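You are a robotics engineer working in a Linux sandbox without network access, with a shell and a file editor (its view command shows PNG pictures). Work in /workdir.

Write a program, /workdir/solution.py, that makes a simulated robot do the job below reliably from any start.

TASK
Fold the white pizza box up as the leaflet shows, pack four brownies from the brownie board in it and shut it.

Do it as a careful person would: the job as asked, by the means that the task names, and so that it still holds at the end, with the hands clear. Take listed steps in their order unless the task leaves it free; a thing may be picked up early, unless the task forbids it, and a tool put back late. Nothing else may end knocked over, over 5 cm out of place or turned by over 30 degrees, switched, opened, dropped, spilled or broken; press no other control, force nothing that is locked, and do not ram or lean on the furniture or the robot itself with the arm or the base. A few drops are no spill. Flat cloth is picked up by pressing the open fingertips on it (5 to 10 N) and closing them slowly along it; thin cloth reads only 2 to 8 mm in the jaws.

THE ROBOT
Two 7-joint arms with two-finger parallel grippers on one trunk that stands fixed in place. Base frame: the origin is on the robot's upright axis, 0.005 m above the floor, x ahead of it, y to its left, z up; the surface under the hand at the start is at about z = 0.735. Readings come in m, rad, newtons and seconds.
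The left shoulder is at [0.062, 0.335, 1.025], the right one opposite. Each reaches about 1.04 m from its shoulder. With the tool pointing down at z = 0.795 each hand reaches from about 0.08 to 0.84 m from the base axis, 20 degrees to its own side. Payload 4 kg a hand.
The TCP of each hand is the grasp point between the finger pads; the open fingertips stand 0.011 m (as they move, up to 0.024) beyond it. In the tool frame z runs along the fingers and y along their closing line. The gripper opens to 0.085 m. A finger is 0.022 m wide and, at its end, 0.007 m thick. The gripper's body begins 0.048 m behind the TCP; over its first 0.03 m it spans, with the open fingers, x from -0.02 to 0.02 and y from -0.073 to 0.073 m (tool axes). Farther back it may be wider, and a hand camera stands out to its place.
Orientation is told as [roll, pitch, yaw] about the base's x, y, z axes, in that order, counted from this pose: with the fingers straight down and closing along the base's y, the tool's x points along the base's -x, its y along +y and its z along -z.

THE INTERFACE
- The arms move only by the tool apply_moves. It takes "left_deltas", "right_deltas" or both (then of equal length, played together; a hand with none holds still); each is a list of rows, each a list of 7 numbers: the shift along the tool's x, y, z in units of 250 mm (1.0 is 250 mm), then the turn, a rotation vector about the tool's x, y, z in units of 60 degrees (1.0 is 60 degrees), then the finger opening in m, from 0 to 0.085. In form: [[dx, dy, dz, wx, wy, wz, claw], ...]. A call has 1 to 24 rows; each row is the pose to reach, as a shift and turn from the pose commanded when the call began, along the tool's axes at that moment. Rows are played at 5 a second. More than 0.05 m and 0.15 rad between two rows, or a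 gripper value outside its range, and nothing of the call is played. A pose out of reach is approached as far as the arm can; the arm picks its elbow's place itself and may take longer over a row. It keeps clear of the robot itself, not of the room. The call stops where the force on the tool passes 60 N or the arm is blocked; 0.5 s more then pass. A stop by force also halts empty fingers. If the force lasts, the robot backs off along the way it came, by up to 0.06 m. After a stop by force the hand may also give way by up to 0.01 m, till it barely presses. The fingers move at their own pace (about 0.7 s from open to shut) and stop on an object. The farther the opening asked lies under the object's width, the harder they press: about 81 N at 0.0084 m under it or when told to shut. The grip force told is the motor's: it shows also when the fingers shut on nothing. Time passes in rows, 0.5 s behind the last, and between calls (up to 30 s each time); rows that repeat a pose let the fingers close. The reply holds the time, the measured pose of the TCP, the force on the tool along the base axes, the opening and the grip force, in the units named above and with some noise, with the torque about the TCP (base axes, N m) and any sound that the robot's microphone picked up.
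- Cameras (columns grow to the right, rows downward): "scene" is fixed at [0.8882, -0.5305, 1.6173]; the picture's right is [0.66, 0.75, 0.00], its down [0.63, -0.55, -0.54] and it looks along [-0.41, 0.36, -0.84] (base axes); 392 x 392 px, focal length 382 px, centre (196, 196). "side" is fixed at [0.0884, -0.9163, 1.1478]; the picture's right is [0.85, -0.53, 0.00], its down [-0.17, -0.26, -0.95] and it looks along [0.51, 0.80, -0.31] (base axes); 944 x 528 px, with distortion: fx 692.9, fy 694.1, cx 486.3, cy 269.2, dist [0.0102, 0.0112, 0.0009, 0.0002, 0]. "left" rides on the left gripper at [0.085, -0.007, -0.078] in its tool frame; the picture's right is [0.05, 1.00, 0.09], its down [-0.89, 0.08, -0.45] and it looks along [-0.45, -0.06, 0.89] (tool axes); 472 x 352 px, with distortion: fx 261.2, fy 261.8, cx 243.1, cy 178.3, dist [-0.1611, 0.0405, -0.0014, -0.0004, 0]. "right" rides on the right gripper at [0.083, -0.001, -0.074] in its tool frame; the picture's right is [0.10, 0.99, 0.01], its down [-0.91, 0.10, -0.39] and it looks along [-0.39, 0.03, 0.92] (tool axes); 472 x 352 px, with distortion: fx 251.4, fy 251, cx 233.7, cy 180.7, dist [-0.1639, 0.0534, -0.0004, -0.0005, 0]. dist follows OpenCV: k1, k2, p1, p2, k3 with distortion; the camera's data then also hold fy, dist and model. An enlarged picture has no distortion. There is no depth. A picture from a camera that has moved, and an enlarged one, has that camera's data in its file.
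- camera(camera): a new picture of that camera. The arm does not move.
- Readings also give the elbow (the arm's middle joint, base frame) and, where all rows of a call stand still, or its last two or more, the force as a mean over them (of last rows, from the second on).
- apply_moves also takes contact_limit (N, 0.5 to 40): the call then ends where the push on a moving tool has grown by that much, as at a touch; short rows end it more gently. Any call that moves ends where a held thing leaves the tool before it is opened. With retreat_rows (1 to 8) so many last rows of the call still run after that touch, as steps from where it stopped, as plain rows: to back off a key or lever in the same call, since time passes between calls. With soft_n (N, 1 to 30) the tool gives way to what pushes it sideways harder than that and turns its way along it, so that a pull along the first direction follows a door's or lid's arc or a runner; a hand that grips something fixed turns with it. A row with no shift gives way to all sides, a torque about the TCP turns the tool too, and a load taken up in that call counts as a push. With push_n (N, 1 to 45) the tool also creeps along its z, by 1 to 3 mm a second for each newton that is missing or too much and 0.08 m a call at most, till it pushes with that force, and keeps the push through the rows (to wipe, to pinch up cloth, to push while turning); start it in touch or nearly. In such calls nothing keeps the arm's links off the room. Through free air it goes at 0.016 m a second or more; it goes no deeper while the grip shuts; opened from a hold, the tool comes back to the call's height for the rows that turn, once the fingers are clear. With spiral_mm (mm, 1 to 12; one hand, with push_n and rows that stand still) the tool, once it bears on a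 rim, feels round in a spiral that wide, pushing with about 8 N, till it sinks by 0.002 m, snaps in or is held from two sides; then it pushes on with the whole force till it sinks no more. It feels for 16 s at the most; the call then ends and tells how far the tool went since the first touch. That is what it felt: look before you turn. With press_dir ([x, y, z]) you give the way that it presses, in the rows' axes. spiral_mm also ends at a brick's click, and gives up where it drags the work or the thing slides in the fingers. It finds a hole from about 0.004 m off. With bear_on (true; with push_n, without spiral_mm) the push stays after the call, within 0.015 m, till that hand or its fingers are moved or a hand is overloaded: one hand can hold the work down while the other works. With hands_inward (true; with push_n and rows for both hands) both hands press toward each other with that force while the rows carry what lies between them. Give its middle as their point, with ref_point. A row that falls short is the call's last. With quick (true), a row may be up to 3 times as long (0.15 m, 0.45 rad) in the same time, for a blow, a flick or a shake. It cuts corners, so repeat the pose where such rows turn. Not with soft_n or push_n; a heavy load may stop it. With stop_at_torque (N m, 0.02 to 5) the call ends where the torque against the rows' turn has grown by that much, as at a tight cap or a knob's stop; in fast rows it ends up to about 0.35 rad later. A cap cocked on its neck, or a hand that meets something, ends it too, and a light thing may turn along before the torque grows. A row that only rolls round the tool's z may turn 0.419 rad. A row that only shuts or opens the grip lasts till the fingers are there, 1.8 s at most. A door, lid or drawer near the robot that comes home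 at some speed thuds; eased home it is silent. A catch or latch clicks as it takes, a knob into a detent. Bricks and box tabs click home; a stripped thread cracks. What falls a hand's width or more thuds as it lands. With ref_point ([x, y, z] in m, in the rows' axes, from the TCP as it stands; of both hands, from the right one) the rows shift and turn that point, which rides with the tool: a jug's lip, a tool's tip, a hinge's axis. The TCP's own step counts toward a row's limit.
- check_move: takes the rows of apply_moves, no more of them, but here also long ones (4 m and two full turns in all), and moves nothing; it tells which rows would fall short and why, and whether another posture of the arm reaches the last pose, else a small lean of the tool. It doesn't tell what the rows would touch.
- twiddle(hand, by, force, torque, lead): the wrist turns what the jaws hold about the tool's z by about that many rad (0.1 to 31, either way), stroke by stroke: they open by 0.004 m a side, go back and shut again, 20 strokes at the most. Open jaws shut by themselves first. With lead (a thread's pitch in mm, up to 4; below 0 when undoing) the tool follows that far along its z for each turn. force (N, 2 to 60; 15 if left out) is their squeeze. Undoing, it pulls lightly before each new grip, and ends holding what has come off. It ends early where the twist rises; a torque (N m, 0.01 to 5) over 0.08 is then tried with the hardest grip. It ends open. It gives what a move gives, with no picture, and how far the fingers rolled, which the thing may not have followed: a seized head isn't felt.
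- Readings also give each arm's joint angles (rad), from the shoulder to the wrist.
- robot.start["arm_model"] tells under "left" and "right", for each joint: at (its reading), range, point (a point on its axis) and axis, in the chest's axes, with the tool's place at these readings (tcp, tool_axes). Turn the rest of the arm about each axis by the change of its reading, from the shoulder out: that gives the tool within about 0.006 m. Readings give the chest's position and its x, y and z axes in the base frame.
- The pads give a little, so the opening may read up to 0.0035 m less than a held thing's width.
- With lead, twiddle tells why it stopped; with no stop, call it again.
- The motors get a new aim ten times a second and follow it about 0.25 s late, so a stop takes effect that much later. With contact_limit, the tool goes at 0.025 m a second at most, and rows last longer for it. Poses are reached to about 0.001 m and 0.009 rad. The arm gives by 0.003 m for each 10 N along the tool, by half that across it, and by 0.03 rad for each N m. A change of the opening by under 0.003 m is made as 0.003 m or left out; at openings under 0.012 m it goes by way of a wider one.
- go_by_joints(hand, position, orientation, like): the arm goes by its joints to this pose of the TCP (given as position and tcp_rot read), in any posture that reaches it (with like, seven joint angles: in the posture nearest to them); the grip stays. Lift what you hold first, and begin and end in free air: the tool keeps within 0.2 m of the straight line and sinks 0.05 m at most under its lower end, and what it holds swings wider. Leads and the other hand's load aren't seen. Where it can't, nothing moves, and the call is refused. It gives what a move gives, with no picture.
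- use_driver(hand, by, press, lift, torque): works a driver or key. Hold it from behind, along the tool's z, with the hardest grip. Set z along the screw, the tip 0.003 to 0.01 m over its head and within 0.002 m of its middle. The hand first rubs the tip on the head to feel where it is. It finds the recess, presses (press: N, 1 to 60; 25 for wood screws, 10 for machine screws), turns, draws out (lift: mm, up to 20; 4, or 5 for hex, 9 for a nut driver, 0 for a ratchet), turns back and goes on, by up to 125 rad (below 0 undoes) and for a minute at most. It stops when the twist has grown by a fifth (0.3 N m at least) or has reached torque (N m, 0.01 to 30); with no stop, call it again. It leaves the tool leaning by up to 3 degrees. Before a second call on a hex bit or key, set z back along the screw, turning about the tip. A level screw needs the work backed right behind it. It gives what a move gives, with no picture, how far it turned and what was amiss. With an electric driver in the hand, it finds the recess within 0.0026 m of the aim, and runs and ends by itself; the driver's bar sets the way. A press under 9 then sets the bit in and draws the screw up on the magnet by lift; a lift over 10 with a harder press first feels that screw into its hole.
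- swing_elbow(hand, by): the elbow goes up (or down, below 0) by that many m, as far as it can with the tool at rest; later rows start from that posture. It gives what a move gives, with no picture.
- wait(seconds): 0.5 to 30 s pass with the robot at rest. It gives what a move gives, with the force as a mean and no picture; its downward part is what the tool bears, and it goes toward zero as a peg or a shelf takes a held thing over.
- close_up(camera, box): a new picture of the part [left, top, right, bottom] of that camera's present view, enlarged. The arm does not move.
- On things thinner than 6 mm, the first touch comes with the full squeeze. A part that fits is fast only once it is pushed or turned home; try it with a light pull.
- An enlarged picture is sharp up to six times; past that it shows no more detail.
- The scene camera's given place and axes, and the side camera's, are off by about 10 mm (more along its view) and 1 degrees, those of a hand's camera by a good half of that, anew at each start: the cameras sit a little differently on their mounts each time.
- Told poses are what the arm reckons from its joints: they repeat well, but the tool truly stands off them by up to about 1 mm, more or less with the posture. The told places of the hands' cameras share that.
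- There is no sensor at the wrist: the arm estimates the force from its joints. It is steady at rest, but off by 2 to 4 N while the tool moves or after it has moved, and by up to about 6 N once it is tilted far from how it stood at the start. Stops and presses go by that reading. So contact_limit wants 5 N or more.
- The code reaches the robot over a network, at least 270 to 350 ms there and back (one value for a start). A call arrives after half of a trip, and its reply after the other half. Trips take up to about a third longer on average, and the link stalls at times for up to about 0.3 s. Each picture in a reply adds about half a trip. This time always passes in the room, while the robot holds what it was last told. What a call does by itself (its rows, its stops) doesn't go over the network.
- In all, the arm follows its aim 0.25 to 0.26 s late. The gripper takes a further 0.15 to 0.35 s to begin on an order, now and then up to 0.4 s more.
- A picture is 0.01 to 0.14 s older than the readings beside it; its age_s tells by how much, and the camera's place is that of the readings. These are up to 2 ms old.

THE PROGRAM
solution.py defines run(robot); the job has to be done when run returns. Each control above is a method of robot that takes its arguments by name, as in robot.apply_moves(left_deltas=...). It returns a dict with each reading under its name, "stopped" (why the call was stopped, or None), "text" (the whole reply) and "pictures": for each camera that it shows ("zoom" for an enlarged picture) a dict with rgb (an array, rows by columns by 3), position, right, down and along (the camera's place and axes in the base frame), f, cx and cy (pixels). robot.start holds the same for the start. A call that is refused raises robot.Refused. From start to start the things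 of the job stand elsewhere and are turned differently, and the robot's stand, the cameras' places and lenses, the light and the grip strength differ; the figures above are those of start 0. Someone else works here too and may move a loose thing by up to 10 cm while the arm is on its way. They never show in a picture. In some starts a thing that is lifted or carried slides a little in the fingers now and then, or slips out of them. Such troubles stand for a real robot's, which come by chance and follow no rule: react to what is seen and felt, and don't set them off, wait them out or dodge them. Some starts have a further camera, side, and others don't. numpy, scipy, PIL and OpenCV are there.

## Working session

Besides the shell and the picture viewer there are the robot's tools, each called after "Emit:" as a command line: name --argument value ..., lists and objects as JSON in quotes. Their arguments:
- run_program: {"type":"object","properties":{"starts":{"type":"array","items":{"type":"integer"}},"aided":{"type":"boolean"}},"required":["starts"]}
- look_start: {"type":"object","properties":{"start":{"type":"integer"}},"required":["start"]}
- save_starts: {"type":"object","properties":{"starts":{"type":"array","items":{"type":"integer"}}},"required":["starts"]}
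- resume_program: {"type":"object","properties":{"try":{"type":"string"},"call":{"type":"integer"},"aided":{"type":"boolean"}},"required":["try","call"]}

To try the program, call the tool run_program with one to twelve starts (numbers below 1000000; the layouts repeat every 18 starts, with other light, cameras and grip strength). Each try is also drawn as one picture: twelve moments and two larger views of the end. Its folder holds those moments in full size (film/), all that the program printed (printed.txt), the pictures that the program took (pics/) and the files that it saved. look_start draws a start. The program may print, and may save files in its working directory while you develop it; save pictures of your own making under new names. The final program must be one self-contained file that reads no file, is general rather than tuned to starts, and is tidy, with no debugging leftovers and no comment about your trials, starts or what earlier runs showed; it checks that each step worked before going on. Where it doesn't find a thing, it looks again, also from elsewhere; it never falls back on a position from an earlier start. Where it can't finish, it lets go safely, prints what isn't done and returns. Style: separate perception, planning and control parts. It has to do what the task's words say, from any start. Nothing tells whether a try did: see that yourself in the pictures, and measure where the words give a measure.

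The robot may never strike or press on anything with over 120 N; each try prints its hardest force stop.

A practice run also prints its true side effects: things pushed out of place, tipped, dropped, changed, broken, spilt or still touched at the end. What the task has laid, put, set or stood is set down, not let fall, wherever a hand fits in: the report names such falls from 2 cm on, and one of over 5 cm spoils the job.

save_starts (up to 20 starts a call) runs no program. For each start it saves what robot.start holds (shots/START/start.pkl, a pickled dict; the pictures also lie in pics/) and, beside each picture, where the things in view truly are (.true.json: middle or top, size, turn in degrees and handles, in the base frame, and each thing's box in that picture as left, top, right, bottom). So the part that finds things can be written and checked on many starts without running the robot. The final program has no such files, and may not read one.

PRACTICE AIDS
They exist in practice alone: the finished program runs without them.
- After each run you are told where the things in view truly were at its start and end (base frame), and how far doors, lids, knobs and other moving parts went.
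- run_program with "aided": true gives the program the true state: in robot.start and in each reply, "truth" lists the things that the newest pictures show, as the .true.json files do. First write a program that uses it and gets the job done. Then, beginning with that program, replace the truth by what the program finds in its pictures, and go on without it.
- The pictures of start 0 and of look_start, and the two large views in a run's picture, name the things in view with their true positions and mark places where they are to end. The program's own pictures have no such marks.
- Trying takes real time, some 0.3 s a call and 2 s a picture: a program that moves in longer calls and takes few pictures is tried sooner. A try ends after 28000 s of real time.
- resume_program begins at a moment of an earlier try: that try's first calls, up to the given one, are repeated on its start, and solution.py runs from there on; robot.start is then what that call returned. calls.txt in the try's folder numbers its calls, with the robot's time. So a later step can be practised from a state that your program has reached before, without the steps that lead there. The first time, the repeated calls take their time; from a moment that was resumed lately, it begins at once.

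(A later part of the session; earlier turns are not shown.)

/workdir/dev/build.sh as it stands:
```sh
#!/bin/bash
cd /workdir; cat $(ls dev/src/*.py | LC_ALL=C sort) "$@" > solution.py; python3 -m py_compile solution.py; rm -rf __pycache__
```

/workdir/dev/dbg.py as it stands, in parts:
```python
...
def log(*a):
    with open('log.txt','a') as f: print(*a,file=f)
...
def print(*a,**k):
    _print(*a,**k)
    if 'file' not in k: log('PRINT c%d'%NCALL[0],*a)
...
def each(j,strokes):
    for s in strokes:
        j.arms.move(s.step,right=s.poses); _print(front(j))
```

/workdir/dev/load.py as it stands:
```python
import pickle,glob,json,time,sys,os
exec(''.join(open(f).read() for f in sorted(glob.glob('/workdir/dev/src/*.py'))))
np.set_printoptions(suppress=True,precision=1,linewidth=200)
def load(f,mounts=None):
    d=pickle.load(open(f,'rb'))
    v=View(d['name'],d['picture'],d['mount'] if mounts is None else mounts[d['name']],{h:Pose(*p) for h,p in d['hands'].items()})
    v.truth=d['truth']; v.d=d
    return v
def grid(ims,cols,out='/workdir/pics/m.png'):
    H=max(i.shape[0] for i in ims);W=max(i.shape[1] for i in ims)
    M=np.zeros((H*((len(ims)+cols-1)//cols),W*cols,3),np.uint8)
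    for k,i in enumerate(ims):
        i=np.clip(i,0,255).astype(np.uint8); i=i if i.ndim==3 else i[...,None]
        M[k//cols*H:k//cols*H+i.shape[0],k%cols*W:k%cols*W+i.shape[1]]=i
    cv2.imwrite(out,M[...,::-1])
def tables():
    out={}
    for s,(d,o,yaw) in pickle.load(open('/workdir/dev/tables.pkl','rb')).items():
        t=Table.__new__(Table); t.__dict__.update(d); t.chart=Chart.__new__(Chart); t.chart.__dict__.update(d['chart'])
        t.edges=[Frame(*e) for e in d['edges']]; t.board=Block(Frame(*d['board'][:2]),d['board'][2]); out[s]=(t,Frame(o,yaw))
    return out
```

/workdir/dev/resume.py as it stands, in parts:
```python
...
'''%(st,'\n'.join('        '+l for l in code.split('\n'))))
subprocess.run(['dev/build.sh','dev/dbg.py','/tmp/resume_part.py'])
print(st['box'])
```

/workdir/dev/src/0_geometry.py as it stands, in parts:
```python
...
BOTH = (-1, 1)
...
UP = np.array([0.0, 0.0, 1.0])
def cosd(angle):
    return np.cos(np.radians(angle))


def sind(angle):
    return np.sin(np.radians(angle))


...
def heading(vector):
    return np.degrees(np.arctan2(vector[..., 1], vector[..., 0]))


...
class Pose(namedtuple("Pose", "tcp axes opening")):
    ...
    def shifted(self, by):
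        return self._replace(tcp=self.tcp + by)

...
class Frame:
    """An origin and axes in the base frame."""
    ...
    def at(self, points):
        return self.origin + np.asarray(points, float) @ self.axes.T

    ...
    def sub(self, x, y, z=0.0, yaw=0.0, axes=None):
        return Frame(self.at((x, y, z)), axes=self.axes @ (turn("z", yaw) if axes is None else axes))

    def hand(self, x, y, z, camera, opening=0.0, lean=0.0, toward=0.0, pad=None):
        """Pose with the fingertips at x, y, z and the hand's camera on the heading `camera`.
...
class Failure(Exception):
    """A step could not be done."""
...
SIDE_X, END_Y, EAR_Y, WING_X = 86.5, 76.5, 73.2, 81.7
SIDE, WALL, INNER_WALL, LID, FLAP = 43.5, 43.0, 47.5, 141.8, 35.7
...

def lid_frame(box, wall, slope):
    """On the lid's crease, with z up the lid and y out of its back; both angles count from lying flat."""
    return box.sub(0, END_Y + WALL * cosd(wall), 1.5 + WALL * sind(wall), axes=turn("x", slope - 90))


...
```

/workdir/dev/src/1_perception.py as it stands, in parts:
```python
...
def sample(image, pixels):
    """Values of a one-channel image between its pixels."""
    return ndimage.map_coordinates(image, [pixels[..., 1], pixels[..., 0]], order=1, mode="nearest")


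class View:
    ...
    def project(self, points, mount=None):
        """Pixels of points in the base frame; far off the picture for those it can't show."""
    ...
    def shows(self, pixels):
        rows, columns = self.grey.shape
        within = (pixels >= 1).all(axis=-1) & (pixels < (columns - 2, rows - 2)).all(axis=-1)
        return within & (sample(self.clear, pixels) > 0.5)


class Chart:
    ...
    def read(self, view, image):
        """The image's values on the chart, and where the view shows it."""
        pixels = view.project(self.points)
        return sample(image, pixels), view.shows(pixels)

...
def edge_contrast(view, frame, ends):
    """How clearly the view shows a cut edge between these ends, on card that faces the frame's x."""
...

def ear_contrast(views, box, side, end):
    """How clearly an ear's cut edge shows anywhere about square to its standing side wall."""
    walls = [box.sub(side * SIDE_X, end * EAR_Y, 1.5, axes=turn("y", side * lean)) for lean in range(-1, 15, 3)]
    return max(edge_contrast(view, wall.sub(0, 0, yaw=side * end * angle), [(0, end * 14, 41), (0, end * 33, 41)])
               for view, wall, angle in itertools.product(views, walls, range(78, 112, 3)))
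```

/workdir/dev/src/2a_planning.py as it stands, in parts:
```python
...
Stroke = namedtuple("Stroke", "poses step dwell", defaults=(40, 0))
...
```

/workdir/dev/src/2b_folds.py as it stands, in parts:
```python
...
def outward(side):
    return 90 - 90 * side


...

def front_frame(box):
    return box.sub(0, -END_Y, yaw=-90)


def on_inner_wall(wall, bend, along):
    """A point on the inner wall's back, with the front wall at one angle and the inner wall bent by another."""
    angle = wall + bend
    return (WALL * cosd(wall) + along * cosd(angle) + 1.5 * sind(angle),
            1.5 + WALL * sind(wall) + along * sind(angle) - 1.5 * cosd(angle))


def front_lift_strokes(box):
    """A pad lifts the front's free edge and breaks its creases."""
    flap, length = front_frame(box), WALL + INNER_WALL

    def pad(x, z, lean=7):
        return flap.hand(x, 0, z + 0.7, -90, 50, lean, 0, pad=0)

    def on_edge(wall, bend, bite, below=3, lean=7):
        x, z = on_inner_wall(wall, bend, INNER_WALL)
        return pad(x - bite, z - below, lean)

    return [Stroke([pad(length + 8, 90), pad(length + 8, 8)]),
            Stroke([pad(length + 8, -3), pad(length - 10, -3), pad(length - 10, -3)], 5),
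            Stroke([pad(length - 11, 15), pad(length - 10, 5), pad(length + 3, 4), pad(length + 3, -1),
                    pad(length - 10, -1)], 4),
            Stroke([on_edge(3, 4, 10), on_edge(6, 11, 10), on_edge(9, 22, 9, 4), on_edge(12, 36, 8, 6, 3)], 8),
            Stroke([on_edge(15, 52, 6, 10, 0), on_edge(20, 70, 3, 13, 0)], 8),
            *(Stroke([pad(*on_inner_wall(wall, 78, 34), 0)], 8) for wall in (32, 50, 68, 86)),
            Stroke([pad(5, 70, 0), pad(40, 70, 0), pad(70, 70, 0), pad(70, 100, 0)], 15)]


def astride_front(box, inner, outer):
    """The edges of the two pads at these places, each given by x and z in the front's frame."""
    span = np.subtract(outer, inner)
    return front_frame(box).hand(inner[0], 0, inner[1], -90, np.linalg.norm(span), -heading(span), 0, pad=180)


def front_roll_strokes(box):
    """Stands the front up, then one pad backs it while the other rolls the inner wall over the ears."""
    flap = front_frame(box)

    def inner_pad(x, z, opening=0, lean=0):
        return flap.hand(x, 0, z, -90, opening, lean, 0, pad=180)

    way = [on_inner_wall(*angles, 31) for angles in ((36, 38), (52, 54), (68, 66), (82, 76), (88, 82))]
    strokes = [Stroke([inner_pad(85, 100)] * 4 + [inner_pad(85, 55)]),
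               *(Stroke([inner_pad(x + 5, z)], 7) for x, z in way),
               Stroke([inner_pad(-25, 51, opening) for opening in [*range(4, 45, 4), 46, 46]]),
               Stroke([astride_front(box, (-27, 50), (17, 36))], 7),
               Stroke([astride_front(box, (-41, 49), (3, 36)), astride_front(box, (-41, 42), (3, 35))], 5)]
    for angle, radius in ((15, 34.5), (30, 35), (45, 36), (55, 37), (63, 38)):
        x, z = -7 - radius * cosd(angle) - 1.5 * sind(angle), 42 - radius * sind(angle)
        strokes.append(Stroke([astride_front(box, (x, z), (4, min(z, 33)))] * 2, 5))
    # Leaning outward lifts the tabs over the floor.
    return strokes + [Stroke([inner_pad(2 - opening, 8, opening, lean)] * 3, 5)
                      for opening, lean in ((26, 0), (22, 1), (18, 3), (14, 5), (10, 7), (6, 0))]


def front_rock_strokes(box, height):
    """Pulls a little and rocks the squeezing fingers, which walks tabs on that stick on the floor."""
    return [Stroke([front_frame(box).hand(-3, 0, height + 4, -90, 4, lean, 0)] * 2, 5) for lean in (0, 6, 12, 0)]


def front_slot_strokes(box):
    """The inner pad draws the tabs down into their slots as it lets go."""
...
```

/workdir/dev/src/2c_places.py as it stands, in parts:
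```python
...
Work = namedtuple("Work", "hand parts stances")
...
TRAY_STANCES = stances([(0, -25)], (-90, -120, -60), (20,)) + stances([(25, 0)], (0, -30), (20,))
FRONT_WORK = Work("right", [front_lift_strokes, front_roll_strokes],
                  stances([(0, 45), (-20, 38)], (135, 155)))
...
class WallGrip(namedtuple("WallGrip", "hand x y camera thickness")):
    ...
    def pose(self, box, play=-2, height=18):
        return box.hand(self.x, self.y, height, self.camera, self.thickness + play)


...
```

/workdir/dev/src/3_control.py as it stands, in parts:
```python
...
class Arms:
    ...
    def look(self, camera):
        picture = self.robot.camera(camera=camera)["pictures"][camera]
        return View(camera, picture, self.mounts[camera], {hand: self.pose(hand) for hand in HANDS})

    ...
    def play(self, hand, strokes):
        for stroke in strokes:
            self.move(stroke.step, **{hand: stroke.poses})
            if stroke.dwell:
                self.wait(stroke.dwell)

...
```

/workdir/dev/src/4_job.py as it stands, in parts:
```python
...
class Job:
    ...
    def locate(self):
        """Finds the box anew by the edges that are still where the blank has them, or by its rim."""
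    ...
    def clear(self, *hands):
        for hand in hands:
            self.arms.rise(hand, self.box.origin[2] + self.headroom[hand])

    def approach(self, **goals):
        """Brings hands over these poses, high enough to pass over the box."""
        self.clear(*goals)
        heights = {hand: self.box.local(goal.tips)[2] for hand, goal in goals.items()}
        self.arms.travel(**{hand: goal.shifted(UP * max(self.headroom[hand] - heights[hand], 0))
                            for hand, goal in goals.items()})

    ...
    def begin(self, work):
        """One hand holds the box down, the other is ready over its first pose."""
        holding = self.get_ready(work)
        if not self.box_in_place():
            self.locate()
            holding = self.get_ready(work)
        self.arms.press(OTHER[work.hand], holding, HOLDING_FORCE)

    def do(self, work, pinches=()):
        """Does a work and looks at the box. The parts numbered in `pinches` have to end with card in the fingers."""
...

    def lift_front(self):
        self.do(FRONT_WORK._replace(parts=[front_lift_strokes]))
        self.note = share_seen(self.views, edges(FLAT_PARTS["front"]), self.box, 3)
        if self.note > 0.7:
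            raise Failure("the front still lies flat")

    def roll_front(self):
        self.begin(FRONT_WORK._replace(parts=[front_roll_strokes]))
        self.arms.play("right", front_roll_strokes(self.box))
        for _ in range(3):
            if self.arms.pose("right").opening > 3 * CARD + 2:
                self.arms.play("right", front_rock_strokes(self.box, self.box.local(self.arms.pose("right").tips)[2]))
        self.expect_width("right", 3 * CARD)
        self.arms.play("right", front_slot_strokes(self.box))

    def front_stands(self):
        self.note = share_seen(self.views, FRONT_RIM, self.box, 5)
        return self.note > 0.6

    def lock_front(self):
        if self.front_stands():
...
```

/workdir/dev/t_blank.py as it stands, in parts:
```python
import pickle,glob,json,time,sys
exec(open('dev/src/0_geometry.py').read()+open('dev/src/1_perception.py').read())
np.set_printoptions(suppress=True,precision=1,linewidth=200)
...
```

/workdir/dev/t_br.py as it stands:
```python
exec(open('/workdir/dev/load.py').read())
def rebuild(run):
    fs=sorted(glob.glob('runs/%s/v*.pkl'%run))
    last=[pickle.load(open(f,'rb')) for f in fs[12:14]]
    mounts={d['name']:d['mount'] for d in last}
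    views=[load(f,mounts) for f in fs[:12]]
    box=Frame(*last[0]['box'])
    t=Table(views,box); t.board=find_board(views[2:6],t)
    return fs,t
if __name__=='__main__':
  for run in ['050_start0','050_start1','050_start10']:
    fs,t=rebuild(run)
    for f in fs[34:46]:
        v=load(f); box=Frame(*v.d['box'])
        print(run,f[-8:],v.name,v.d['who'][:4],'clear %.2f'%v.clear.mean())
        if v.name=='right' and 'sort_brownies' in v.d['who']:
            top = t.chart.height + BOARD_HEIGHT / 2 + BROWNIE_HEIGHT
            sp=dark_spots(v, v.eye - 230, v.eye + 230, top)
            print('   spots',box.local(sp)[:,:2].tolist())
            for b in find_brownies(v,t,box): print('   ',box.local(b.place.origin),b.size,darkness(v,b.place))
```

```bash
cd /workdir && python3 - <<'E'
import re
p='dev/src/2b_folds.py'; s=open(p).read()
a=s.index('def front_frame'); b=s.index('def astride_front')
s=s[:a]+'''def front_lift_strokes(box):
    """A pad lifts the front's free edge till its creases break and keep it off the table."""
    flap, length = front_frame(box), WALL + INNER_WALL

    def pad(x, z, lean=7):
        return flap.hand(x, 0, z + 0.7, -90, 50, lean, 0, pad=0)

    def on_edge(wall, bend, bite, lean=7):
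        x, z = on_inner_wall(wall, bend, INNER_WALL)
        return pad(x - bite, z - 3.5, lean)

    return [Stroke([pad(length + 8, 90), pad(length + 8, 8)]),
            Stroke([pad(length + 8, -3), pad(length - 10, -3), pad(length - 10, -3)], 5),
            Stroke([pad(length - 11, 15), pad(length - 10, 5), pad(length + 3, 4), pad(length + 3, -1),
                    pad(length - 10, -1)], 4),
            Stroke([on_edge(3, 4, 10), on_edge(6, 11, 10), on_edge(9, 22, 9), on_edge(13, 35, 7)], 8),
            Stroke([on_edge(22, 44, 5), on_edge(34, 50, 4, 3), on_edge(46, 54, 3, 0), on_edge(62, 56, 3, 0)], 8),
            Stroke([pad(30, 82, 0), pad(75, 82, 0), pad(75, 110, 0)], 15)]


'''+s[b:]
a=s.index('def front_roll_strokes'); b=s.index('               Stroke([inner_pad(-25, 51')
s=s[:a]+'''def front_roll_strokes(box, start=(25, 22)):
    """Stands the front up from these angles; then one pad backs it and the other rolls its inner wall over the ears."""
    flap = front_frame(box)

    def inner_pad(x, z, opening=0, lean=0):
        return flap.hand(x, 0, z, -90, opening, lean, 0, pad=180)

    def behind(wall, bend, gap=-2):
        (edge_x, edge_z), (x, z) = (on_inner_wall(wall, bend, INNER_WALL - short) for short in (0, 16))
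        return inner_pad(max(x, edge_x) + 7 + gap, z if x > edge_x else edge_z - 16)

    ready = behind(*start, gap=20)
    strokes = [Stroke([ready.shifted(60 * UP)] * 4 + [ready], 20),
               Stroke([behind(*angles) for angles in np.linspace(start, (55, 52), 4)], 7),
               Stroke([behind(70, 62), behind(85, 72), behind(88, 82)], 7),
'''+s[b:]
open(p,'w').write(s)
p='dev/src/0_geometry.py'; s=open(p).read()
s=s.replace('def lid_frame','''def front_frame(box):
    """On the front wall's crease, with x pointing outward."""
    return box.sub(0, -END_Y, yaw=-90)


def on_inner_wall(wall, bend, along):
    """A point on the inner wall's back, with the front wall at one angle and the inner wall bent by another."""
    angle = wall + bend
    return (WALL * cosd(wall) + along * cosd(angle) + 1.5 * sind(angle),
            1.5 + WALL * sind(wall) + along * sind(angle) - 1.5 * cosd(angle))


def lid_frame''')
open(p,'w').write(s)
p='dev/src/1_perception.py'; s=open(p).read()
s=s.replace('def ear_contrast','''def front_angles(views, box):
    """The angles of the front wall and of its inner wall at which their cut edges show best."""
    flap = front_frame(box)

    def clarity(angles):
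        (x, z), (inner_x, inner_z) = (on_inner_wall(*angles, along) for along in (INNER_WALL, 12))
        lines = [[(x, -27, z), (x, 27, z)]] + [[(x, 81 * side, z), (inner_x, 84 * side, inner_z)] for side in BOTH]
        return sum(np.sqrt(edge_contrast(view, flap, ends)) for view in views for ends in lines)

    rough = max(itertools.product(range(0, 57, 3), range(0, 112, 3)), key=clarity)
    return rough


def ear_contrast''')
open(p,'w').write(s)
E
cat > /tmp/a.py <<'E'
exec(open('/workdir/dev/load.py').read())
def tr(vs):
    d={}
    for v in vs:
        for t in v.truth:
            if 'now' in t: d[''.join(w[0] for w in t['name'][16:].split()).upper()]=round(t['now'])
    return [d.get(k) for k in ('FW','WT','IW')]
for r in sorted(glob.glob('runs/059_*')+glob.glob('runs/061*')):
    fs=sorted(glob.glob(r+'/v*.pkl')); ds=[pickle.load(open(f,'rb')) for f in fs]
    for k,d in enumerate(ds):
        if d['name']=='right' and 'box_in_place' in d['who'] and ('roll_front' in d['who'] or 'lift_front' in d['who'] or '061' in r) and k>=3:
            vs=[load(f) for f in (fs[k-3],fs[k-2],fs[k])]; t=time.time()
            print(r[5:],k,tr(vs),front_angles(vs,Frame(*d['box'])),front_angles(vs[:2],Frame(*d['box'])),'%.1f'%(time.time()-t))
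E
python3 /tmp/a.py
```

```text
059_start0 33 [0, 0, 0] (3, 0) (0, 3) 2.3
059_start0 37 [34, 38, 1] (39, 30) (42, 27) 2.3
059_start1 39 [0, 0, 0] (0, 3) (0, 3) 2.3
059_start1 43 [33, 38, 1] (30, 45) (3, 111) 2.3
059_start2 33 [0, 0, 0] (3, 0) (3, 0) 2.3
059_start2 37 [12, 36, 0] (15, 30) (12, 30) 2.3
059_start2 41 [12, 36, 0] (12, 33) (15, 33) 2.3
059_start2 45 [12, 36, 0] (18, 30) (15, 33) 2.3
059_start2 49 [12, 36, 0] (12, 33) (15, 33) 2.3
059_start3 33 [0, 0, 0] (3, 0) (3, 0) 2.3
059_start3 37 [35, 37, 1] (33, 42) (36, 39) 2.3
059_start3 45 [18, 59, 1] (21, 60) (21, 60) 2.3
059_start3 51 [37, 94, 3] (36, 99) (33, 99) 2.3
059_start3 57 [14, 94, 2] (6, 105) (12, 108) 2.2
059_start4 33 [0, 0, 0] (3, 0) (0, 9) 2.3
059_start4 37 [33, 38, 1] (33, 45) (27, 93) 2.2
059_start5 33 [0, 0, 0] (0, 9) (3, 3) 2.2
059_start5 37 [36, 38, 2] (18, 99) (15, 102) 2.2
059_start5 41 [39, 94, 2] (39, 93) (45, 84) 2.2
059_start5 45 [15, 94, 1] (3, 111) (3, 111) 2.2
059_start5 49 [15, 78, 0] (15, 75) (0, 108) 2.2
061_start2 6 [2, 40, 0] (9, 30) (3, 42) 2.2
```

```bash
cd /workdir && python3 - <<'E'
p='dev/src/1_perception.py'; s=open(p).read()
a=s.index('def front_angles'); b=s.index('def ear_contrast')
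s=s[:a]+'''def cut_clarity(view, starts, ends, inside):
    """How clearly card ends, turning darker and browner, on lines between these points. It lies toward `inside`."""
    pixels = view.project(np.linspace(starts, ends, 11))
    across = (pixels[-1] - pixels[0])[..., ::-1] * (1, -1)
    across *= ((view.project(inside) - pixels[5]) * across).sum(axis=-1, keepdims=True)
    across *= 1.6 / (np.linalg.norm(across, axis=-1, keepdims=True) + 1e-9)
    whiteness = np.log(view.blue + 10) - 2 * view.warmth
    step = (sample(whiteness, pixels + across) - sample(whiteness, pixels - across)) * view.shows(pixels)
    return np.sqrt(np.clip(np.median(step, axis=0), 0.1, None))


def front_angles(views, box):
    """The angles of the front wall and of its inner wall at which their cut edges show best."""
    wall, bend = np.mgrid[0:57:1.5, 0:112:1.5].reshape(2, -1)

    def spot(y, along, share=1.0):
        x, z = on_inner_wall(wall, bend, along)
        return front_frame(box).at(np.column_stack([share * x, np.full(len(x), y), share * z]))

    lines = [(spot(-28, INNER_WALL), spot(28, INNER_WALL), spot(0, 35))]
    for side in BOTH:
        lines += [(spot(33 * side, INNER_WALL + 3), spot(61 * side, INNER_WALL + 3), spot(47 * side, 35)),
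                  (spot(81 * side, 44), spot(84 * side, 12), spot(70 * side, 28)),
                  (spot(85 * side, 0), spot(85 * side, 0, 0.3), spot(70 * side, 0, 0.6))]
    best = sum(cut_clarity(view, *line) for view in views for line in lines).argmax()
    return wall[best], bend[best]


'''+s[b:]
open(p,'w').write(s)
E
python3 /tmp/a.py
```

```text
059_start0 33 [0, 0, 0] (np.float64(4.5), np.float64(0.0)) (np.float64(4.5), np.float64(0.0)) 0.2
059_start0 37 [34, 38, 1] (np.float64(39.0), np.float64(33.0)) (np.float64(42.0), np.float64(30.0)) 0.2
059_start1 39 [0, 0, 0] (np.float64(1.5), np.float64(1.5)) (np.float64(1.5), np.float64(1.5)) 0.2
059_start1 43 [33, 38, 1] (np.float64(33.0), np.float64(42.0)) (np.float64(24.0), np.float64(49.5)) 0.2
059_start2 33 [0, 0, 0] (np.float64(3.0), np.float64(3.0)) (np.float64(4.5), np.float64(0.0)) 0.2
059_start2 37 [12, 36, 0] (np.float64(21.0), np.float64(24.0)) (np.float64(22.5), np.float64(3.0)) 0.2
059_start2 41 [12, 36, 0] (np.float64(19.5), np.float64(25.5)) (np.float64(24.0), np.float64(0.0)) 0.2
059_start2 45 [12, 36, 0] (np.float64(21.0), np.float64(24.0)) (np.float64(25.5), np.float64(0.0)) 0.2
059_start2 49 [12, 36, 0] (np.float64(21.0), np.float64(24.0)) (np.float64(24.0), np.float64(0.0)) 0.2
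059_start3 33 [0, 0, 0] (np.float64(4.5), np.float64(0.0)) (np.float64(4.5), np.float64(0.0)) 0.2
059_start3 37 [35, 37, 1] (np.float64(36.0), np.float64(37.5)) (np.float64(52.5), np.float64(15.0)) 0.2
059_start3 45 [18, 59, 1] (np.float64(22.5), np.float64(55.5)) (np.float64(28.5), np.float64(51.0)) 0.2
059_start3 51 [37, 94, 3] (np.float64(49.5), np.float64(63.0)) (np.float64(19.5), np.float64(96.0)) 0.2
059_start3 57 [14, 94, 2] (np.float64(13.5), np.float64(96.0)) (np.float64(28.5), np.float64(84.0)) 0.2
059_start4 33 [0, 0, 0] (np.float64(3.0), np.float64(1.5)) (np.float64(3.0), np.float64(1.5)) 0.2
059_start4 37 [33, 38, 1] (np.float64(39.0), np.float64(33.0)) (np.float64(37.5), np.float64(36.0)) 0.2
059_start5 33 [0, 0, 0] (np.float64(3.0), np.float64(0.0)) (np.float64(3.0), np.float64(0.0)) 0.2
059_start5 37 [36, 38, 2] (np.float64(36.0), np.float64(37.5)) (np.float64(55.5), np.float64(12.0)) 0.2
059_start5 41 [39, 94, 2] (np.float64(36.0), np.float64(97.5)) (np.float64(54.0), np.float64(73.5)) 0.2
059_start5 45 [15, 94, 1] (np.float64(9.0), np.float64(100.5)) (np.float64(37.5), np.float64(73.5)) 0.2
059_start5 49 [15, 78, 0] (np.float64(10.5), np.float64(79.5)) (np.float64(34.5), np.float64(60.0)) 0.2
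061_start2 6 [2, 40, 0] (np.float64(6.0), np.float64(37.5)) (np.float64(16.5), np.float64(0.0)) 0.2
```

```bash
cd /workdir && python3 - <<'E'
p='dev/src/4_job.py'; s=open(p).read()
a=s.index('    def lift_front'); b=s.index('        for _ in range(3):\n            if self.arms.pose("right").opening')
s=s[:a]+'''    def see_front(self):
        self.approach(right=front_frame(self.box).hand(85, 0, 110, -90))
        self.note = front_angles(self.views + [self.arms.look("right")], self.box)
        return self.note

    def lift_front(self):
        self.do(FRONT_WORK._replace(parts=[front_lift_strokes]))
        if on_inner_wall(*self.see_front(), INNER_WALL)[1] < 30:
            raise Failure("the front still lies flat")

    def roll_front(self):
        rolling = partial(front_roll_strokes, start=self.see_front())
        self.begin(FRONT_WORK._replace(parts=[rolling]))
        self.arms.play("right", rolling(self.box))
'''+s[b:]
s=s.replace("        return self.note > 0.6\n\n    def lock_front","        return self.note > 0.75\n\n    def lock_front")
open(p,'w').write(s)
p='dev/dbg.py'; s=open(p).read()
s=s.replace("'lift_front'","'see_front'")
open(p,'w').write(s)
E
python3 dev/resume.py 059_2 32 'del j.marks["front"]
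j.begin(FRONT_WORK._replace(parts=[front_lift_strokes]))
A.look("scene")
each(j,front_lift_strokes(j.box))
j.clear("right"); j.locate()
rolling = partial(front_roll_strokes, start=j.see_front()); print(j.note)
j.begin(FRONT_WORK._replace(parts=[rolling]))
A.look("scene")
each(j,rolling(j.box)+front_slot_strokes(j.box))'
```

```text
([419.5727346279407, 248.99738545862624, 733.8683311392058], -95.02254884322629)
```

Emit:
resume_program --try "059_start2" --call 122 --aided true

```text
start 2: the program ran to its end; ended at 378 s after 46 calls; force stops 0; side effects: treat box is still touched; picture: runs/062_start2/film.png
truly, at the start (base frame, m): white pizza box middle [0.477, 0.198, 0.736], turned -92.0 degrees; brownie middle [0.445, -0.04, 0.761], turned -142.0 degrees; white pizza box inside top [0.479, 0.198, 0.737], turned -92.0 degrees; brownie middle [0.418, -0.147, 0.761], turned 60.0 degrees; brownie middle [0.503, -0.207, 0.761], turned -26.0 degrees; brownie middle [0.539, -0.077, 0.761], turned -102.0 degrees; brownie board middle [0.472, -0.126, 0.741], turned 67.0 degrees; white pizza box back wall middle [0.575, 0.194, 0.736], turned to -0.0 degrees (shut 90.0, open 0.0); white pizza box right side middle [0.473, 0.09, 0.736], turned to 0.0 degrees (shut 90.0, open 0.0); white pizza box right back ear middle [0.57, 0.086, 0.736], turned to 0.0 degrees (shut 90.0, open 0.0); box leaflet middle [0.759, -0.16, 0.867], turned -87.0 degrees; white pizza box front wall middle [0.379, 0.202, 0.736], turned to -0.0 degrees (shut 90.0, open 0.0); white pizza box left side middle [0.481, 0.306, 0.736], turned to 0.0 degrees (shut 90.0, open 0.0); white pizza box left back ear middle [0.579, 0.302, 0.736], turned to 0.0 degrees (shut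 90.0, open 0.0); white pizza box lid middle [0.668, 0.191, 0.736], turned to 0.0 degrees (shut 90.0, open 0.0); white pizza box right front ear middle [0.372, 0.094, 0.736], turned to -0.0 degrees (shut 90.0, open 0.0)
truly, at the end (base frame, m): white pizza box middle [0.419, 0.25, 0.736], turned -95.0 degrees; brownie middle [0.445, -0.04, 0.761], turned -142.0 degrees; white pizza box inside top [0.421, 0.249, 0.737], turned -95.0 degrees; brownie middle [0.418, -0.147, 0.761], turned 60.0 degrees; brownie middle [0.503, -0.207, 0.761], turned -26.0 degrees; brownie middle [0.539, -0.077, 0.761], turned -102.0 degrees; white pizza box inner wall middle [0.327, 0.257, 0.797], turned to 5.2 degrees (shut 90.0, open 0.0); white pizza box left back ear middle [0.496, 0.308, 0.76], turned to 92.6 degrees (shut 90.0, open 0.0); white pizza box wall top middle [0.318, 0.258, 0.774], turned to 54.5 degrees (shut 90.0, open 0.0); white pizza box back wall middle [0.517, 0.241, 0.736], turned to 0.0 degrees (shut 90.0, open 0.0); white pizza box left side middle [0.426, 0.338, 0.758], turned to 83.9 degrees (shut 90.0, open 0.0); white pizza box front wall middle [0.33, 0.257, 0.753], turned to 53.5 degrees (shut 90.0, open 0.0); white pizza box right front ear middle [0.342, 0.193, 0.761], turned to 93.1 degrees (shut 90.0, open 0.0); white pizza box left front ear middle [0.353, 0.317, 0.76], turned to 92.9 degrees (shut 90.0, open 0.0); white pizza box right back ear middle [0.485, 0.178, 0.761], turned to 92.8 degrees (shut 90.0, open 0.0); white pizza box right side middle [0.411, 0.16, 0.757], turned to 82.1 degrees (shut 90.0, open 0.0)
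truly, parts that move: white pizza box back wall turns from 90 (shut) to 0 (open) degrees: -0 at the start, -0 to -0 on the way, 0 at the end; white pizza box right side turns from 90 (shut) to 0 (open) degrees: 0 at the start, 0 to 90.1 on the way, 82.1 at the end; white pizza box right back ear turns from 90 (shut) to 0 (open) degrees: 0 at the start, 0 to 92.9 on the way, 92.8 at the end; white pizza box front wall turns from 90 (shut) to 0 (open) degrees: -0 at the start, -0 to 95.2 on the way, 53.5 at the end; white pizza box left side turns from 90 (shut) to 0 (open) degrees: 0 at the start, 0 to 90.1 on the way, 83.9 at the end; white pizza box left back ear turns from 90 (shut) to 0 (open) degrees: 0 at the start, 0 to 92.6 on the way, 92.6 at the end; white pizza box lid turns from 90 (shut) to 0 (open) degrees: 0 at the start, 0 to 0 on the way, -0 at the end; white pizza box right front ear turns from 90 (shut) to 0 (open) degrees: -0 at the start, -0 to 136 on the way, 93.1 at the end
c8 in(50 16) out(100 10) F(1,0) g0 FW0 WT0 IW0 E93 e(-0.9 -1.7 0.6 0.0)
c9 in(41 6) out(92 1) F(11,4) g6 FW0 WT0 IW0 E93 e(-0.9 -1.7 0.6 0.0)
c10 in(41 6) out(91 1) F(11,2) g5 FW0 WT1 IW1 E93 e(-0.9 -1.7 0.6 0.0)
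c11 in(26 49) out(77 43) F(9,-1) g3 FW15 WT17 IW14 E93 e(-0.9 -0.7 0.6 0.0)
c12 in(-52 81) out(-2 81) F(3,1) g1 FW64 WT43 IW12 E93 e(-0.9 -0.7 0.6 0.0)
c13 in(26 111) out(76 112) F(0,-3) g0 FW29 WT19 IW1 E93 e(-0.9 -0.7 0.6 0.0)
(np.float64(42.0), np.float64(0.0))
c27 in(97 46) out(97 46) F(0,1) g52 FW29 WT19 IW1 E93 e(-1.2 -0.5 0.6 -0.2)
c28 in(23 69) out(23 69) F(3,0) g52 FW66 WT33 IW6 E93 e(-1.2 -0.5 0.6 -0.2)
c29 in(-20 54) out(-20 54) F(5,4) g51 FW95 WT56 IW9 E136 e(-1.2 -0.5 0.6 -0.2)
c30 in(-25 55) out(20 54) F(-1,4) g0 FW93 WT52 IW8 E109 e(-1.2 -0.5 0.6 -0.2)
c31 in(-26 54) out(16 40) F(-1,4) g1 FW93 WT53 IW7 E105 e(-1.2 -0.5 0.6 -0.2)
c32 in(-40 45) out(4 38) F(2,3) g0 FW94 WT58 IW9 E120 e(-1.2 -0.5 0.6 -0.2)
c33 in(-41 38) out(5 38) F(2,6) g2 FW94 WT60 IW9 E117 e(-1.2 -0.5 0.6 -0.2)
c34 in(-38 32) out(6 31) F(1,9) g4 FW94 WT61 IW9 E117 e(-1.2 -0.5 0.6 -0.2)
c35 in(-32 25) out(7 26) F(2,12) g6 FW94 WT62 IW8 E117 e(-1.2 -0.5 0.6 -0.2)
c36 in(-29 24) out(10 24) F(3,15) g28 FW89 WT66 IW11 E110 e(-1.2 -0.5 0.6 -0.2)
c37 in(-24 24) out(9 24) F(4,19) g22 FW90 WT68 IW17 E112 e(-1.2 -0.5 0.6 -0.2)
c38 in(-24 23) out(9 24) F(4,19) g33 FW90 WT69 IW16 E112 e(-1.2 -0.5 0.6 -0.2)
c39 in(-24 23) out(9 23) F(2,18) g66 FW89 WT72 IW14 E111 e(-1.2 -0.5 0.6 -0.2)
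c40 in(-23 24) out(11 22) F(0,19) g66 FW87 WT76 IW10 E109 e(-1.2 -0.5 0.6 -0.2)
c41 in(-22 24) out(12 21) F(0,17) g65 FW84 WT79 IW8 E106 e(-1.2 -0.5 0.6 -0.2)
c42 in(-20 25) out(13 21) F(1,16) g67 FW81 WT81 IW7 E102 e(-1.2 -0.5 0.6 -0.2)
c43 in(-20 22) out(14 22) F(0,15) g68 FW84 WT84 IW8 E106 e(-1.2 -0.5 0.6 -0.2)
c44 in(-17 20) out(18 20) F(8,25) g65 FW81 WT97 IW4 E103 e(-1.2 -0.5 0.6 -0.2)
c46 in(-21 77) out(15 77) F(0,-1) g45 FW54 WT54 IW5 E93 e(-1.2 -0.5 0.6 -0.2)
```

```bash
cd /workdir && python3 - <<'E'
p='dev/src/2b_folds.py'; s=open(p).read()
a=s.index('def front_roll_strokes'); b=s.index('def front_rock_strokes')
s=s[:a]+'''def front_roll_strokes(box, start=(28, 20)):
    """Stands the front up from these angles; then one pad backs it and the other rolls its inner wall over the ears."""
    flap = front_frame(box)

    def inner_pad(x, z, opening=0, lean=0):
        return flap.hand(x, 0, z, -90, opening, lean, 0, pad=180)

    def behind(wall, bend, gap=-2):
        (edge_x, edge_z), (x, z) = (on_inner_wall(wall, bend, INNER_WALL - short) for short in (0, 12))
        return inner_pad(max(x, edge_x) + 7 + gap, z if x > edge_x else edge_z - 12)

    ready = behind(*start, gap=20)
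    strokes = [Stroke([ready.shifted(60 * UP)] * 4 + [ready], 20),
               Stroke([behind(*angles) for angles in np.linspace(start, (55, 52), 4)], 7),
               Stroke([behind(70, 60), behind(85, 66), inner_pad(-39, 56)], 7),
               # Drawing the wall back a little lets the ears spring back square.
               Stroke([inner_pad(-31, 54)] * 2, 4),
               Stroke([inner_pad(-31, 54, opening) for opening in [*range(4, 45, 4), 46, 46]]),
               Stroke([astride_front(box, (-32, 46), (13, 38))], 5),
               Stroke([astride_front(box, (-35, 42), (5, 35))] * 2, 5)]
    # An open fingertip curls if it is dragged, so it keeps to one spot of the card.
    for angle, radius in ((15, 29), (30, 30), (45, 31), (55, 32), (63, 33)):
        x, z = -6 - radius * cosd(angle) - 1.5 * sind(angle), 42 - radius * sind(angle)
        strokes.append(Stroke([astride_front(box, (x, z), (5, min(z, 33)))] * 2, 5))
    # Leaning outward lifts the tabs over the floor.
    return strokes + [Stroke([inner_pad(2 - opening, z, opening, lean)] * 3, 5)
                      for opening, z, lean in ((21, 11, 1), (18, 10, 3), (14, 9, 5), (10, 8, 7), (6, 8, 0))]


'''+s[b:]
open(p,'w').write(s)
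p='dev/src/0_geometry.py'; s=open(p).read()
s=s.replace('''def on_inner_wall(wall, bend, along):''','''def on_inner_wall(wall, bend, along, back=1.5):''').replace("cosd(angle) + 1.5 * sind(angle),","cosd(angle) + back * sind(angle),").replace("sind(angle) - 1.5 * cosd(angle))","sind(angle) - back * cosd(angle))")
open(p,'w').write(s)
p='dev/src/1_perception.py'; s=open(p).read()
s=s.replace("x, z = on_inner_wall(wall, bend, along)","x, z = on_inner_wall(wall, bend, along, -1.5)")
open(p,'w').write(s)
E
python3 /tmp/a.py | sed 's/np.float64//g' | cut -c1-60
python3 dev/resume.py 059_2 32 'del j.marks["front"]
j.begin(FRONT_WORK._replace(parts=[front_lift_strokes]))
A.look("scene")
each(j,front_lift_strokes(j.box))
j.clear("right"); j.locate()
rolling = partial(front_roll_strokes, start=j.see_front()); print(j.note)
j.begin(FRONT_WORK._replace(parts=[rolling]))
A.look("scene")
each(j,rolling(j.box)+front_slot_strokes(j.box))'
```

```text
059_start0 33 [0, 0, 0] ((1.5), (1.5)) ((1.5), (1.5)) 0.2
059_start0 37 [34, 38, 1] ((37.5), (31.5)) ((40.5), (28.5)) 
059_start1 39 [0, 0, 0] ((0.0), (1.5)) ((0.0), (1.5)) 0.2
059_start1 43 [33, 38, 1] ((31.5), (40.5)) ((49.5), (18.0)) 
059_start2 33 [0, 0, 0] ((1.5), (1.5)) ((3.0), (0.0)) 0.2
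059_start2 37 [12, 36, 0] ((19.5), (22.5)) ((18.0), (18.0)) 
059_start2 41 [12, 36, 0] ((19.5), (22.5)) ((21.0), (1.5)) 0
059_start2 45 [12, 36, 0] ((21.0), (19.5)) ((22.5), (0.0)) 0
059_start2 49 [12, 36, 0] ((19.5), (22.5)) ((21.0), (1.5)) 0
059_start3 33 [0, 0, 0] ((3.0), (0.0)) ((3.0), (0.0)) 0.2
059_start3 37 [35, 37, 1] ((40.5), (27.0)) ((48.0), (18.0)) 
059_start3 45 [18, 59, 1] ((21.0), (54.0)) ((27.0), (48.0)) 
059_start3 51 [37, 94, 3] ((49.5), (60.0)) ((49.5), (60.0)) 
059_start3 57 [14, 94, 2] ((13.5), (93.0)) ((25.5), (82.5)) 
059_start4 33 [0, 0, 0] ((1.5), (0.0)) ((1.5), (1.5)) 0.2
059_start4 37 [33, 38, 1] ((39.0), (30.0)) ((34.5), (36.0)) 
059_start5 33 [0, 0, 0] ((0.0), (1.5)) ((0.0), (1.5)) 0.2
059_start5 37 [36, 38, 2] ((36.0), (34.5)) ((52.5), (13.5)) 
059_start5 41 [39, 94, 2] ((36.0), (94.5)) ((49.5), (76.5)) 
059_start5 45 [15, 94, 1] ((10.5), (94.5)) ((36.0), (72.0)) 
059_start5 49 [15, 78, 0] ((9.0), (78.0)) ((42.0), (48.0)) 0
061_start2 6 [2, 40, 0] ((6.0), (33.0)) ((13.5), (1.5)) 0.2
([419.5727346279407, 248.99738545862624, 733.8683311392058], -95.02254884322629)
```

Emit:
resume_program --try "059_start2" --call 122 --aided true

```text
start 2: the program ran to its end; ended at 379 s after 48 calls; force stops 0; side effects: treat box is still touched; treat box inner is still touched; picture: runs/063_start2/film.png
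truly, at the start (base frame, m): white pizza box middle [0.477, 0.198, 0.736], turned -92.0 degrees; brownie middle [0.445, -0.04, 0.761], turned -142.0 degrees; white pizza box inside top [0.479, 0.198, 0.737], turned -92.0 degrees; brownie middle [0.418, -0.147, 0.761], turned 60.0 degrees; brownie middle [0.503, -0.207, 0.761], turned -26.0 degrees; brownie middle [0.539, -0.077, 0.761], turned -102.0 degrees; brownie board middle [0.472, -0.126, 0.741], turned 67.0 degrees; white pizza box back wall middle [0.575, 0.194, 0.736], turned to -0.0 degrees (shut 90.0, open 0.0); white pizza box right side middle [0.473, 0.09, 0.736], turned to 0.0 degrees (shut 90.0, open 0.0); white pizza box right back ear middle [0.57, 0.086, 0.736], turned to 0.0 degrees (shut 90.0, open 0.0); box leaflet middle [0.759, -0.16, 0.867], turned -87.0 degrees; white pizza box front wall middle [0.379, 0.202, 0.736], turned to -0.0 degrees (shut 90.0, open 0.0); white pizza box left side middle [0.481, 0.306, 0.736], turned to 0.0 degrees (shut 90.0, open 0.0); white pizza box left back ear middle [0.579, 0.302, 0.736], turned to 0.0 degrees (shut 90.0, open 0.0); white pizza box lid middle [0.668, 0.191, 0.736], turned to 0.0 degrees (shut 90.0, open 0.0); white pizza box right front ear middle [0.372, 0.094, 0.736], turned to -0.0 degrees (shut 90.0, open 0.0)
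truly, at the end (base frame, m): white pizza box middle [0.42, 0.25, 0.736], turned -95.0 degrees; brownie middle [0.445, -0.04, 0.761], turned -142.0 degrees; white pizza box inside top [0.421, 0.25, 0.737], turned -95.0 degrees; brownie middle [0.418, -0.147, 0.761], turned 60.0 degrees; brownie middle [0.503, -0.207, 0.761], turned -26.0 degrees; brownie middle [0.539, -0.077, 0.761], turned -102.0 degrees; white pizza box inner wall middle [0.331, 0.258, 0.797], turned to 1.5 degrees (shut 90.0, open 0.0); white pizza box left back ear middle [0.497, 0.308, 0.76], turned to 92.6 degrees (shut 90.0, open 0.0); white pizza box wall top middle [0.321, 0.258, 0.775], turned to 58.5 degrees (shut 90.0, open 0.0); white pizza box back wall middle [0.518, 0.241, 0.736], turned to 0.0 degrees (shut 90.0, open 0.0); white pizza box left side middle [0.427, 0.338, 0.758], turned to 83.9 degrees (shut 90.0, open 0.0); white pizza box front wall middle [0.331, 0.258, 0.754], turned to 55.7 degrees (shut 90.0, open 0.0); white pizza box right front ear middle [0.343, 0.194, 0.761], turned to 93.1 degrees (shut 90.0, open 0.0); white pizza box left front ear middle [0.353, 0.318, 0.76], turned to 92.9 degrees (shut 90.0, open 0.0); white pizza box right back ear middle [0.486, 0.179, 0.761], turned to 92.8 degrees (shut 90.0, open 0.0); white pizza box right side middle [0.412, 0.161, 0.757], turned to 82.1 degrees (shut 90.0, open 0.0)
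truly, parts that move: white pizza box back wall turns from 90 (shut) to 0 (open) degrees: -0 at the start, -0 to -0 on the way, 0 at the end; white pizza box right side turns from 90 (shut) to 0 (open) degrees: 0 at the start, 0 to 89.8 on the way, 82.1 at the end; white pizza box right back ear turns from 90 (shut) to 0 (open) degrees: 0 at the start, 0 to 92.9 on the way, 92.8 at the end; white pizza box front wall turns from 90 (shut) to 0 (open) degrees: -0 at the start, -0 to 100.6 on the way, 55.7 at the end; white pizza box left side turns from 90 (shut) to 0 (open) degrees: 0 at the start, 0 to 90 on the way, 83.9 at the end; white pizza box left back ear turns from 90 (shut) to 0 (open) degrees: 0 at the start, 0 to 92.6 on the way, 92.6 at the end; white pizza box lid turns from 90 (shut) to 0 (open) degrees: 0 at the start, 0 to 0 on the way, -0 at the end; white pizza box right front ear turns from 90 (shut) to 0 (open) degrees: -0 at the start, -0 to 148.4 on the way, 93.1 at the end
c8 in(49 16) out(99 9) F(1,0) g0 FW0 WT0 IW0 E93 e(-0.9 -1.7 0.6 0.0)
c9 in(41 7) out(92 1) F(11,4) g5 FW0 WT0 IW0 E93 e(-0.9 -1.7 0.6 0.0)
c10 in(41 7) out(91 1) F(10,0) g5 FW0 WT1 IW1 E93 e(-0.9 -1.7 0.6 0.0)
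c11 in(26 50) out(76 44) F(8,0) g3 FW17 WT15 IW14 E93 e(-0.9 -0.7 0.6 0.0)
c12 in(-52 80) out(-2 81) F(4,0) g1 FW82 WT18 IW7 E93 e(-0.9 -0.7 0.6 0.0)
c13 in(26 112) out(76 112) F(1,-2) g0 FW39 WT9 IW1 E93 e(-0.9 -0.7 0.6 0.0)
(np.float64(43.5), np.float64(1.5))
c27 in(94 52) out(94 52) F(-1,0) g52 FW39 WT9 IW1 E93 e(-1.2 -0.4 0.6 -0.2)
c28 in(22 72) out(22 72) F(3,0) g51 FW77 WT14 IW4 E93 e(-1.2 -0.4 0.6 -0.2)
c29 in(-37 59) out(-37 59) F(4,2) g52 FW101 WT48 IW11 E148 e(-1.2 -0.4 0.6 -0.2)
c30 in(-33 58) out(-33 58) F(-2,4) g52 FW98 WT52 IW11 E125 e(-1.2 -0.4 0.6 -0.2)
c31 in(-31 58) out(13 58) F(-2,4) g0 FW98 WT52 IW9 E125 e(-1.2 -0.4 0.6 -0.2)
c32 in(-34 55) out(10 47) F(0,12) g2 FW98 WT54 IW11 E128 e(-1.2 -0.4 0.6 -0.2)
c33 in(-39 54) out(1 46) F(0,12) g3 FW98 WT56 IW12 E129 e(-1.2 -0.4 0.6 -0.2)
c34 in(-38 44) out(2 42) F(-3,10) g3 FW95 WT65 IW11 E129 e(-1.2 -0.4 0.6 -0.2)
c35 in(-36 34) out(5 34) F(-1,7) g2 FW94 WT66 IW8 E121 e(-1.2 -0.4 0.6 -0.2)
c36 in(-30 27) out(6 27) F(1,7) g6 FW94 WT63 IW8 E114 e(-1.2 -0.4 0.6 -0.2)
c37 in(-26 27) out(8 27) F(2,12) g12 FW90 WT66 IW10 E111 e(-1.2 -0.4 0.6 -0.2)
c38 in(-24 26) out(8 26) F(3,17) g26 FW90 WT68 IW11 E112 e(-1.2 -0.4 0.6 -0.2)
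c39 in(-23 26) out(9 26) F(3,18) g67 FW90 WT70 IW10 E111 e(-1.2 -0.4 0.6 -0.2)
c40 in(-23 26) out(9 25) F(2,18) g66 FW88 WT74 IW6 E110 e(-1.2 -0.4 0.6 -0.2)
c41 in(-22 27) out(10 24) F(0,19) g67 FW86 WT77 IW4 E108 e(-1.2 -0.4 0.6 -0.2)
c42 in(-21 27) out(11 23) F(0,20) g66 FW84 WT80 IW2 E105 e(-1.2 -0.4 0.6 -0.2)
c44 in(-18 24) out(14 24) F(0,20) g67 FW81 WT89 IW2 E101 e(-1.2 -0.4 0.6 -0.2)
c46 in(-10 21) out(22 22) F(13,33) g66 FW71 WT104 IW-2 E98 e(-1.3 0.6 0.6 -0.2)
c48 in(-19 77) out(13 77) F(0,-2) g36 FW56 WT58 IW2 E93 e(-1.3 0.6 0.6 -0.2)
```

```bash
cd /workdir && python3 - <<'E'
p='dev/src/2b_folds.py'; s=open(p).read()
a=s.index('def front_lift_strokes'); b=s.index('def front_rock_strokes')
s=s[:a]+'''def front_lift_strokes(box):
    """A pad lifts the front's free edge and bends the inner wall square, which leaves that crease the softer."""
    flap, length = front_frame(box), WALL + INNER_WALL

    def pad(x, z, lean=7):
        return flap.hand(x, 0, z + 0.7, -90, 50, lean, 0, pad=0)

    def on_edge(wall, bend, bite, below, lean=7):
        x, z = on_inner_wall(wall, bend, INNER_WALL)
        return pad(x - bite, z - below, lean)

    return [Stroke([pad(length + 8, 90), pad(length + 8, 8)]),
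            Stroke([pad(length + 8, -3), pad(length - 10, -3), pad(length - 10, -3)], 5),
            Stroke([pad(length - 11, 15), pad(length - 10, 5), pad(length + 3, 4), pad(length + 3, -1),
                    pad(length - 10, -1)], 4),
            Stroke([on_edge(3, 4, 10, 3), on_edge(6, 11, 10, 3), on_edge(9, 22, 9, 4), on_edge(11, 36, 8, 5, 2)], 8),
            Stroke([on_edge(11, 55, 6, 5, -4), on_edge(11, 75, 4, 5, -10), on_edge(11, 98, 3, 5, -10)], 8),
            Stroke([pad(50, 62, 0), pad(90, 62, 0), pad(90, 90, 0)], 15)]


def front_push_strokes(box, way, depth):
    """Shut fingers, `depth` below the inner wall's edge, push the front through these pairs of angles."""
    def behind(wall, bend, gap=-2):
        (edge_x, edge_z), (x, z) = (on_inner_wall(wall, bend, INNER_WALL - short) for short in (0, depth))
        return front_frame(box).hand(max(x, edge_x) + 7 + gap, 0, z if x > edge_x else edge_z - depth, -90)

    ready = behind(*way[0], gap=16)
    return [Stroke([ready.shifted(55 * UP)] * 4 + [ready], 20),
            *(Stroke([behind(*angles) for angles in np.linspace(*leg, 3)], 7) for leg in zip(way, way[1:]))]


def front_raise_strokes(box):
    """Pushing near the soft crease breaks the front wall's own."""
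    strokes = front_push_strokes(box, [(5, 43), (30, 60), (58, 62), (86, 62)], 22)
    return strokes + [Stroke([front_frame(box).hand(x, 0, z, -90) for x, z in ((15, 65), (70, 65), (70, 110))], 15)]


def front_roll_strokes(box, start=(40, 42)):
    """Stands the front up from these angles; then one pad backs it and the other rolls its inner wall over the ears."""
    def inner_pad(x, z, opening, lean=0):
        return front_frame(box).hand(x, 0, z, -90, opening, lean, 0, pad=180)

    def astride(inner, outer):
        span = np.subtract(outer, inner)
        return inner_pad(*inner, np.linalg.norm(span), -heading(span))

    strokes = front_push_strokes(box, [start, (60, 60), (79, 89)], 7.5)
    strokes += [Stroke([inner_pad(-25, 53, opening) for opening in [*range(4, 49, 4), 48]]),
                Stroke([astride((-25, 52), (21, 38))], 7),
                Stroke([astride((-25, 52), (11, 38))] * 3 + [astride((-34, 51), (2, 37))], 4),
                Stroke([astride((-34, 42), (3, 35))], 4)]
    # An open fingertip curls if it is dragged, so it keeps to one spot of the card till that is steep.
    for angle, radius in ((15, 27.5), (30, 28), (45, 29), (56, 30), (63, 33), (63, 37)):
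        x, z = -6.5 - radius * cosd(angle) - 1.5 * sind(angle), 42 - radius * sind(angle)
        strokes.append(Stroke([astride((x, z), (4, min(z, 33)))] * 2, 5))
    # Leaning outward lifts the tabs over the floor.
    return strokes + [Stroke([inner_pad(2 - opening, 8, opening, lean)] * 3, 5)
                      for opening, lean in ((25, 0), (22, 1), (18, 3), (14, 5), (10, 7), (6, 0))]


'''+s[b:]
open(p,'w').write(s)
p='dev/src/2c_places.py'; s=open(p).read()
s=s.replace('''Work("right", [front_lift_strokes, front_roll_strokes],''','''Work("right", [front_lift_strokes, front_raise_strokes, front_roll_strokes],''')
open(p,'w').write(s)
p='dev/src/4_job.py'; s=open(p).read()
s=s.replace('''parts=[front_lift_strokes]))
        if on_inner_wall(*self.see_front(), INNER_WALL)[1] < 30:
            raise Failure("the front still lies flat")''','''parts=[front_lift_strokes, front_raise_strokes]))
        if min(self.see_front()) < 22:
            raise Failure("the front's creases aren't broken")''')
open(p,'w').write(s)
E
cat > /tmp/front_code <<'E'
del j.marks["front"]
j.begin(FRONT_WORK._replace(parts=[front_lift_strokes]))
A.look("scene")
each(j,front_lift_strokes(j.box)[:3]); each(j,front_lift_strokes(j.box)[3:]+front_raise_strokes(j.box))
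j.clear("right"); j.locate()
rolling = partial(front_roll_strokes, start=j.see_front()); print(j.note)
j.begin(FRONT_WORK._replace(parts=[rolling]))
A.look("scene")
each(j,rolling(j.box)+front_slot_strokes(j.box))
E
python3 dev/resume.py 059_2 32 "$(cat /tmp/front_code)"
```

```text
([419.5727346279407, 248.99738545862624, 733.8683311392058], -95.02254884322629)
```

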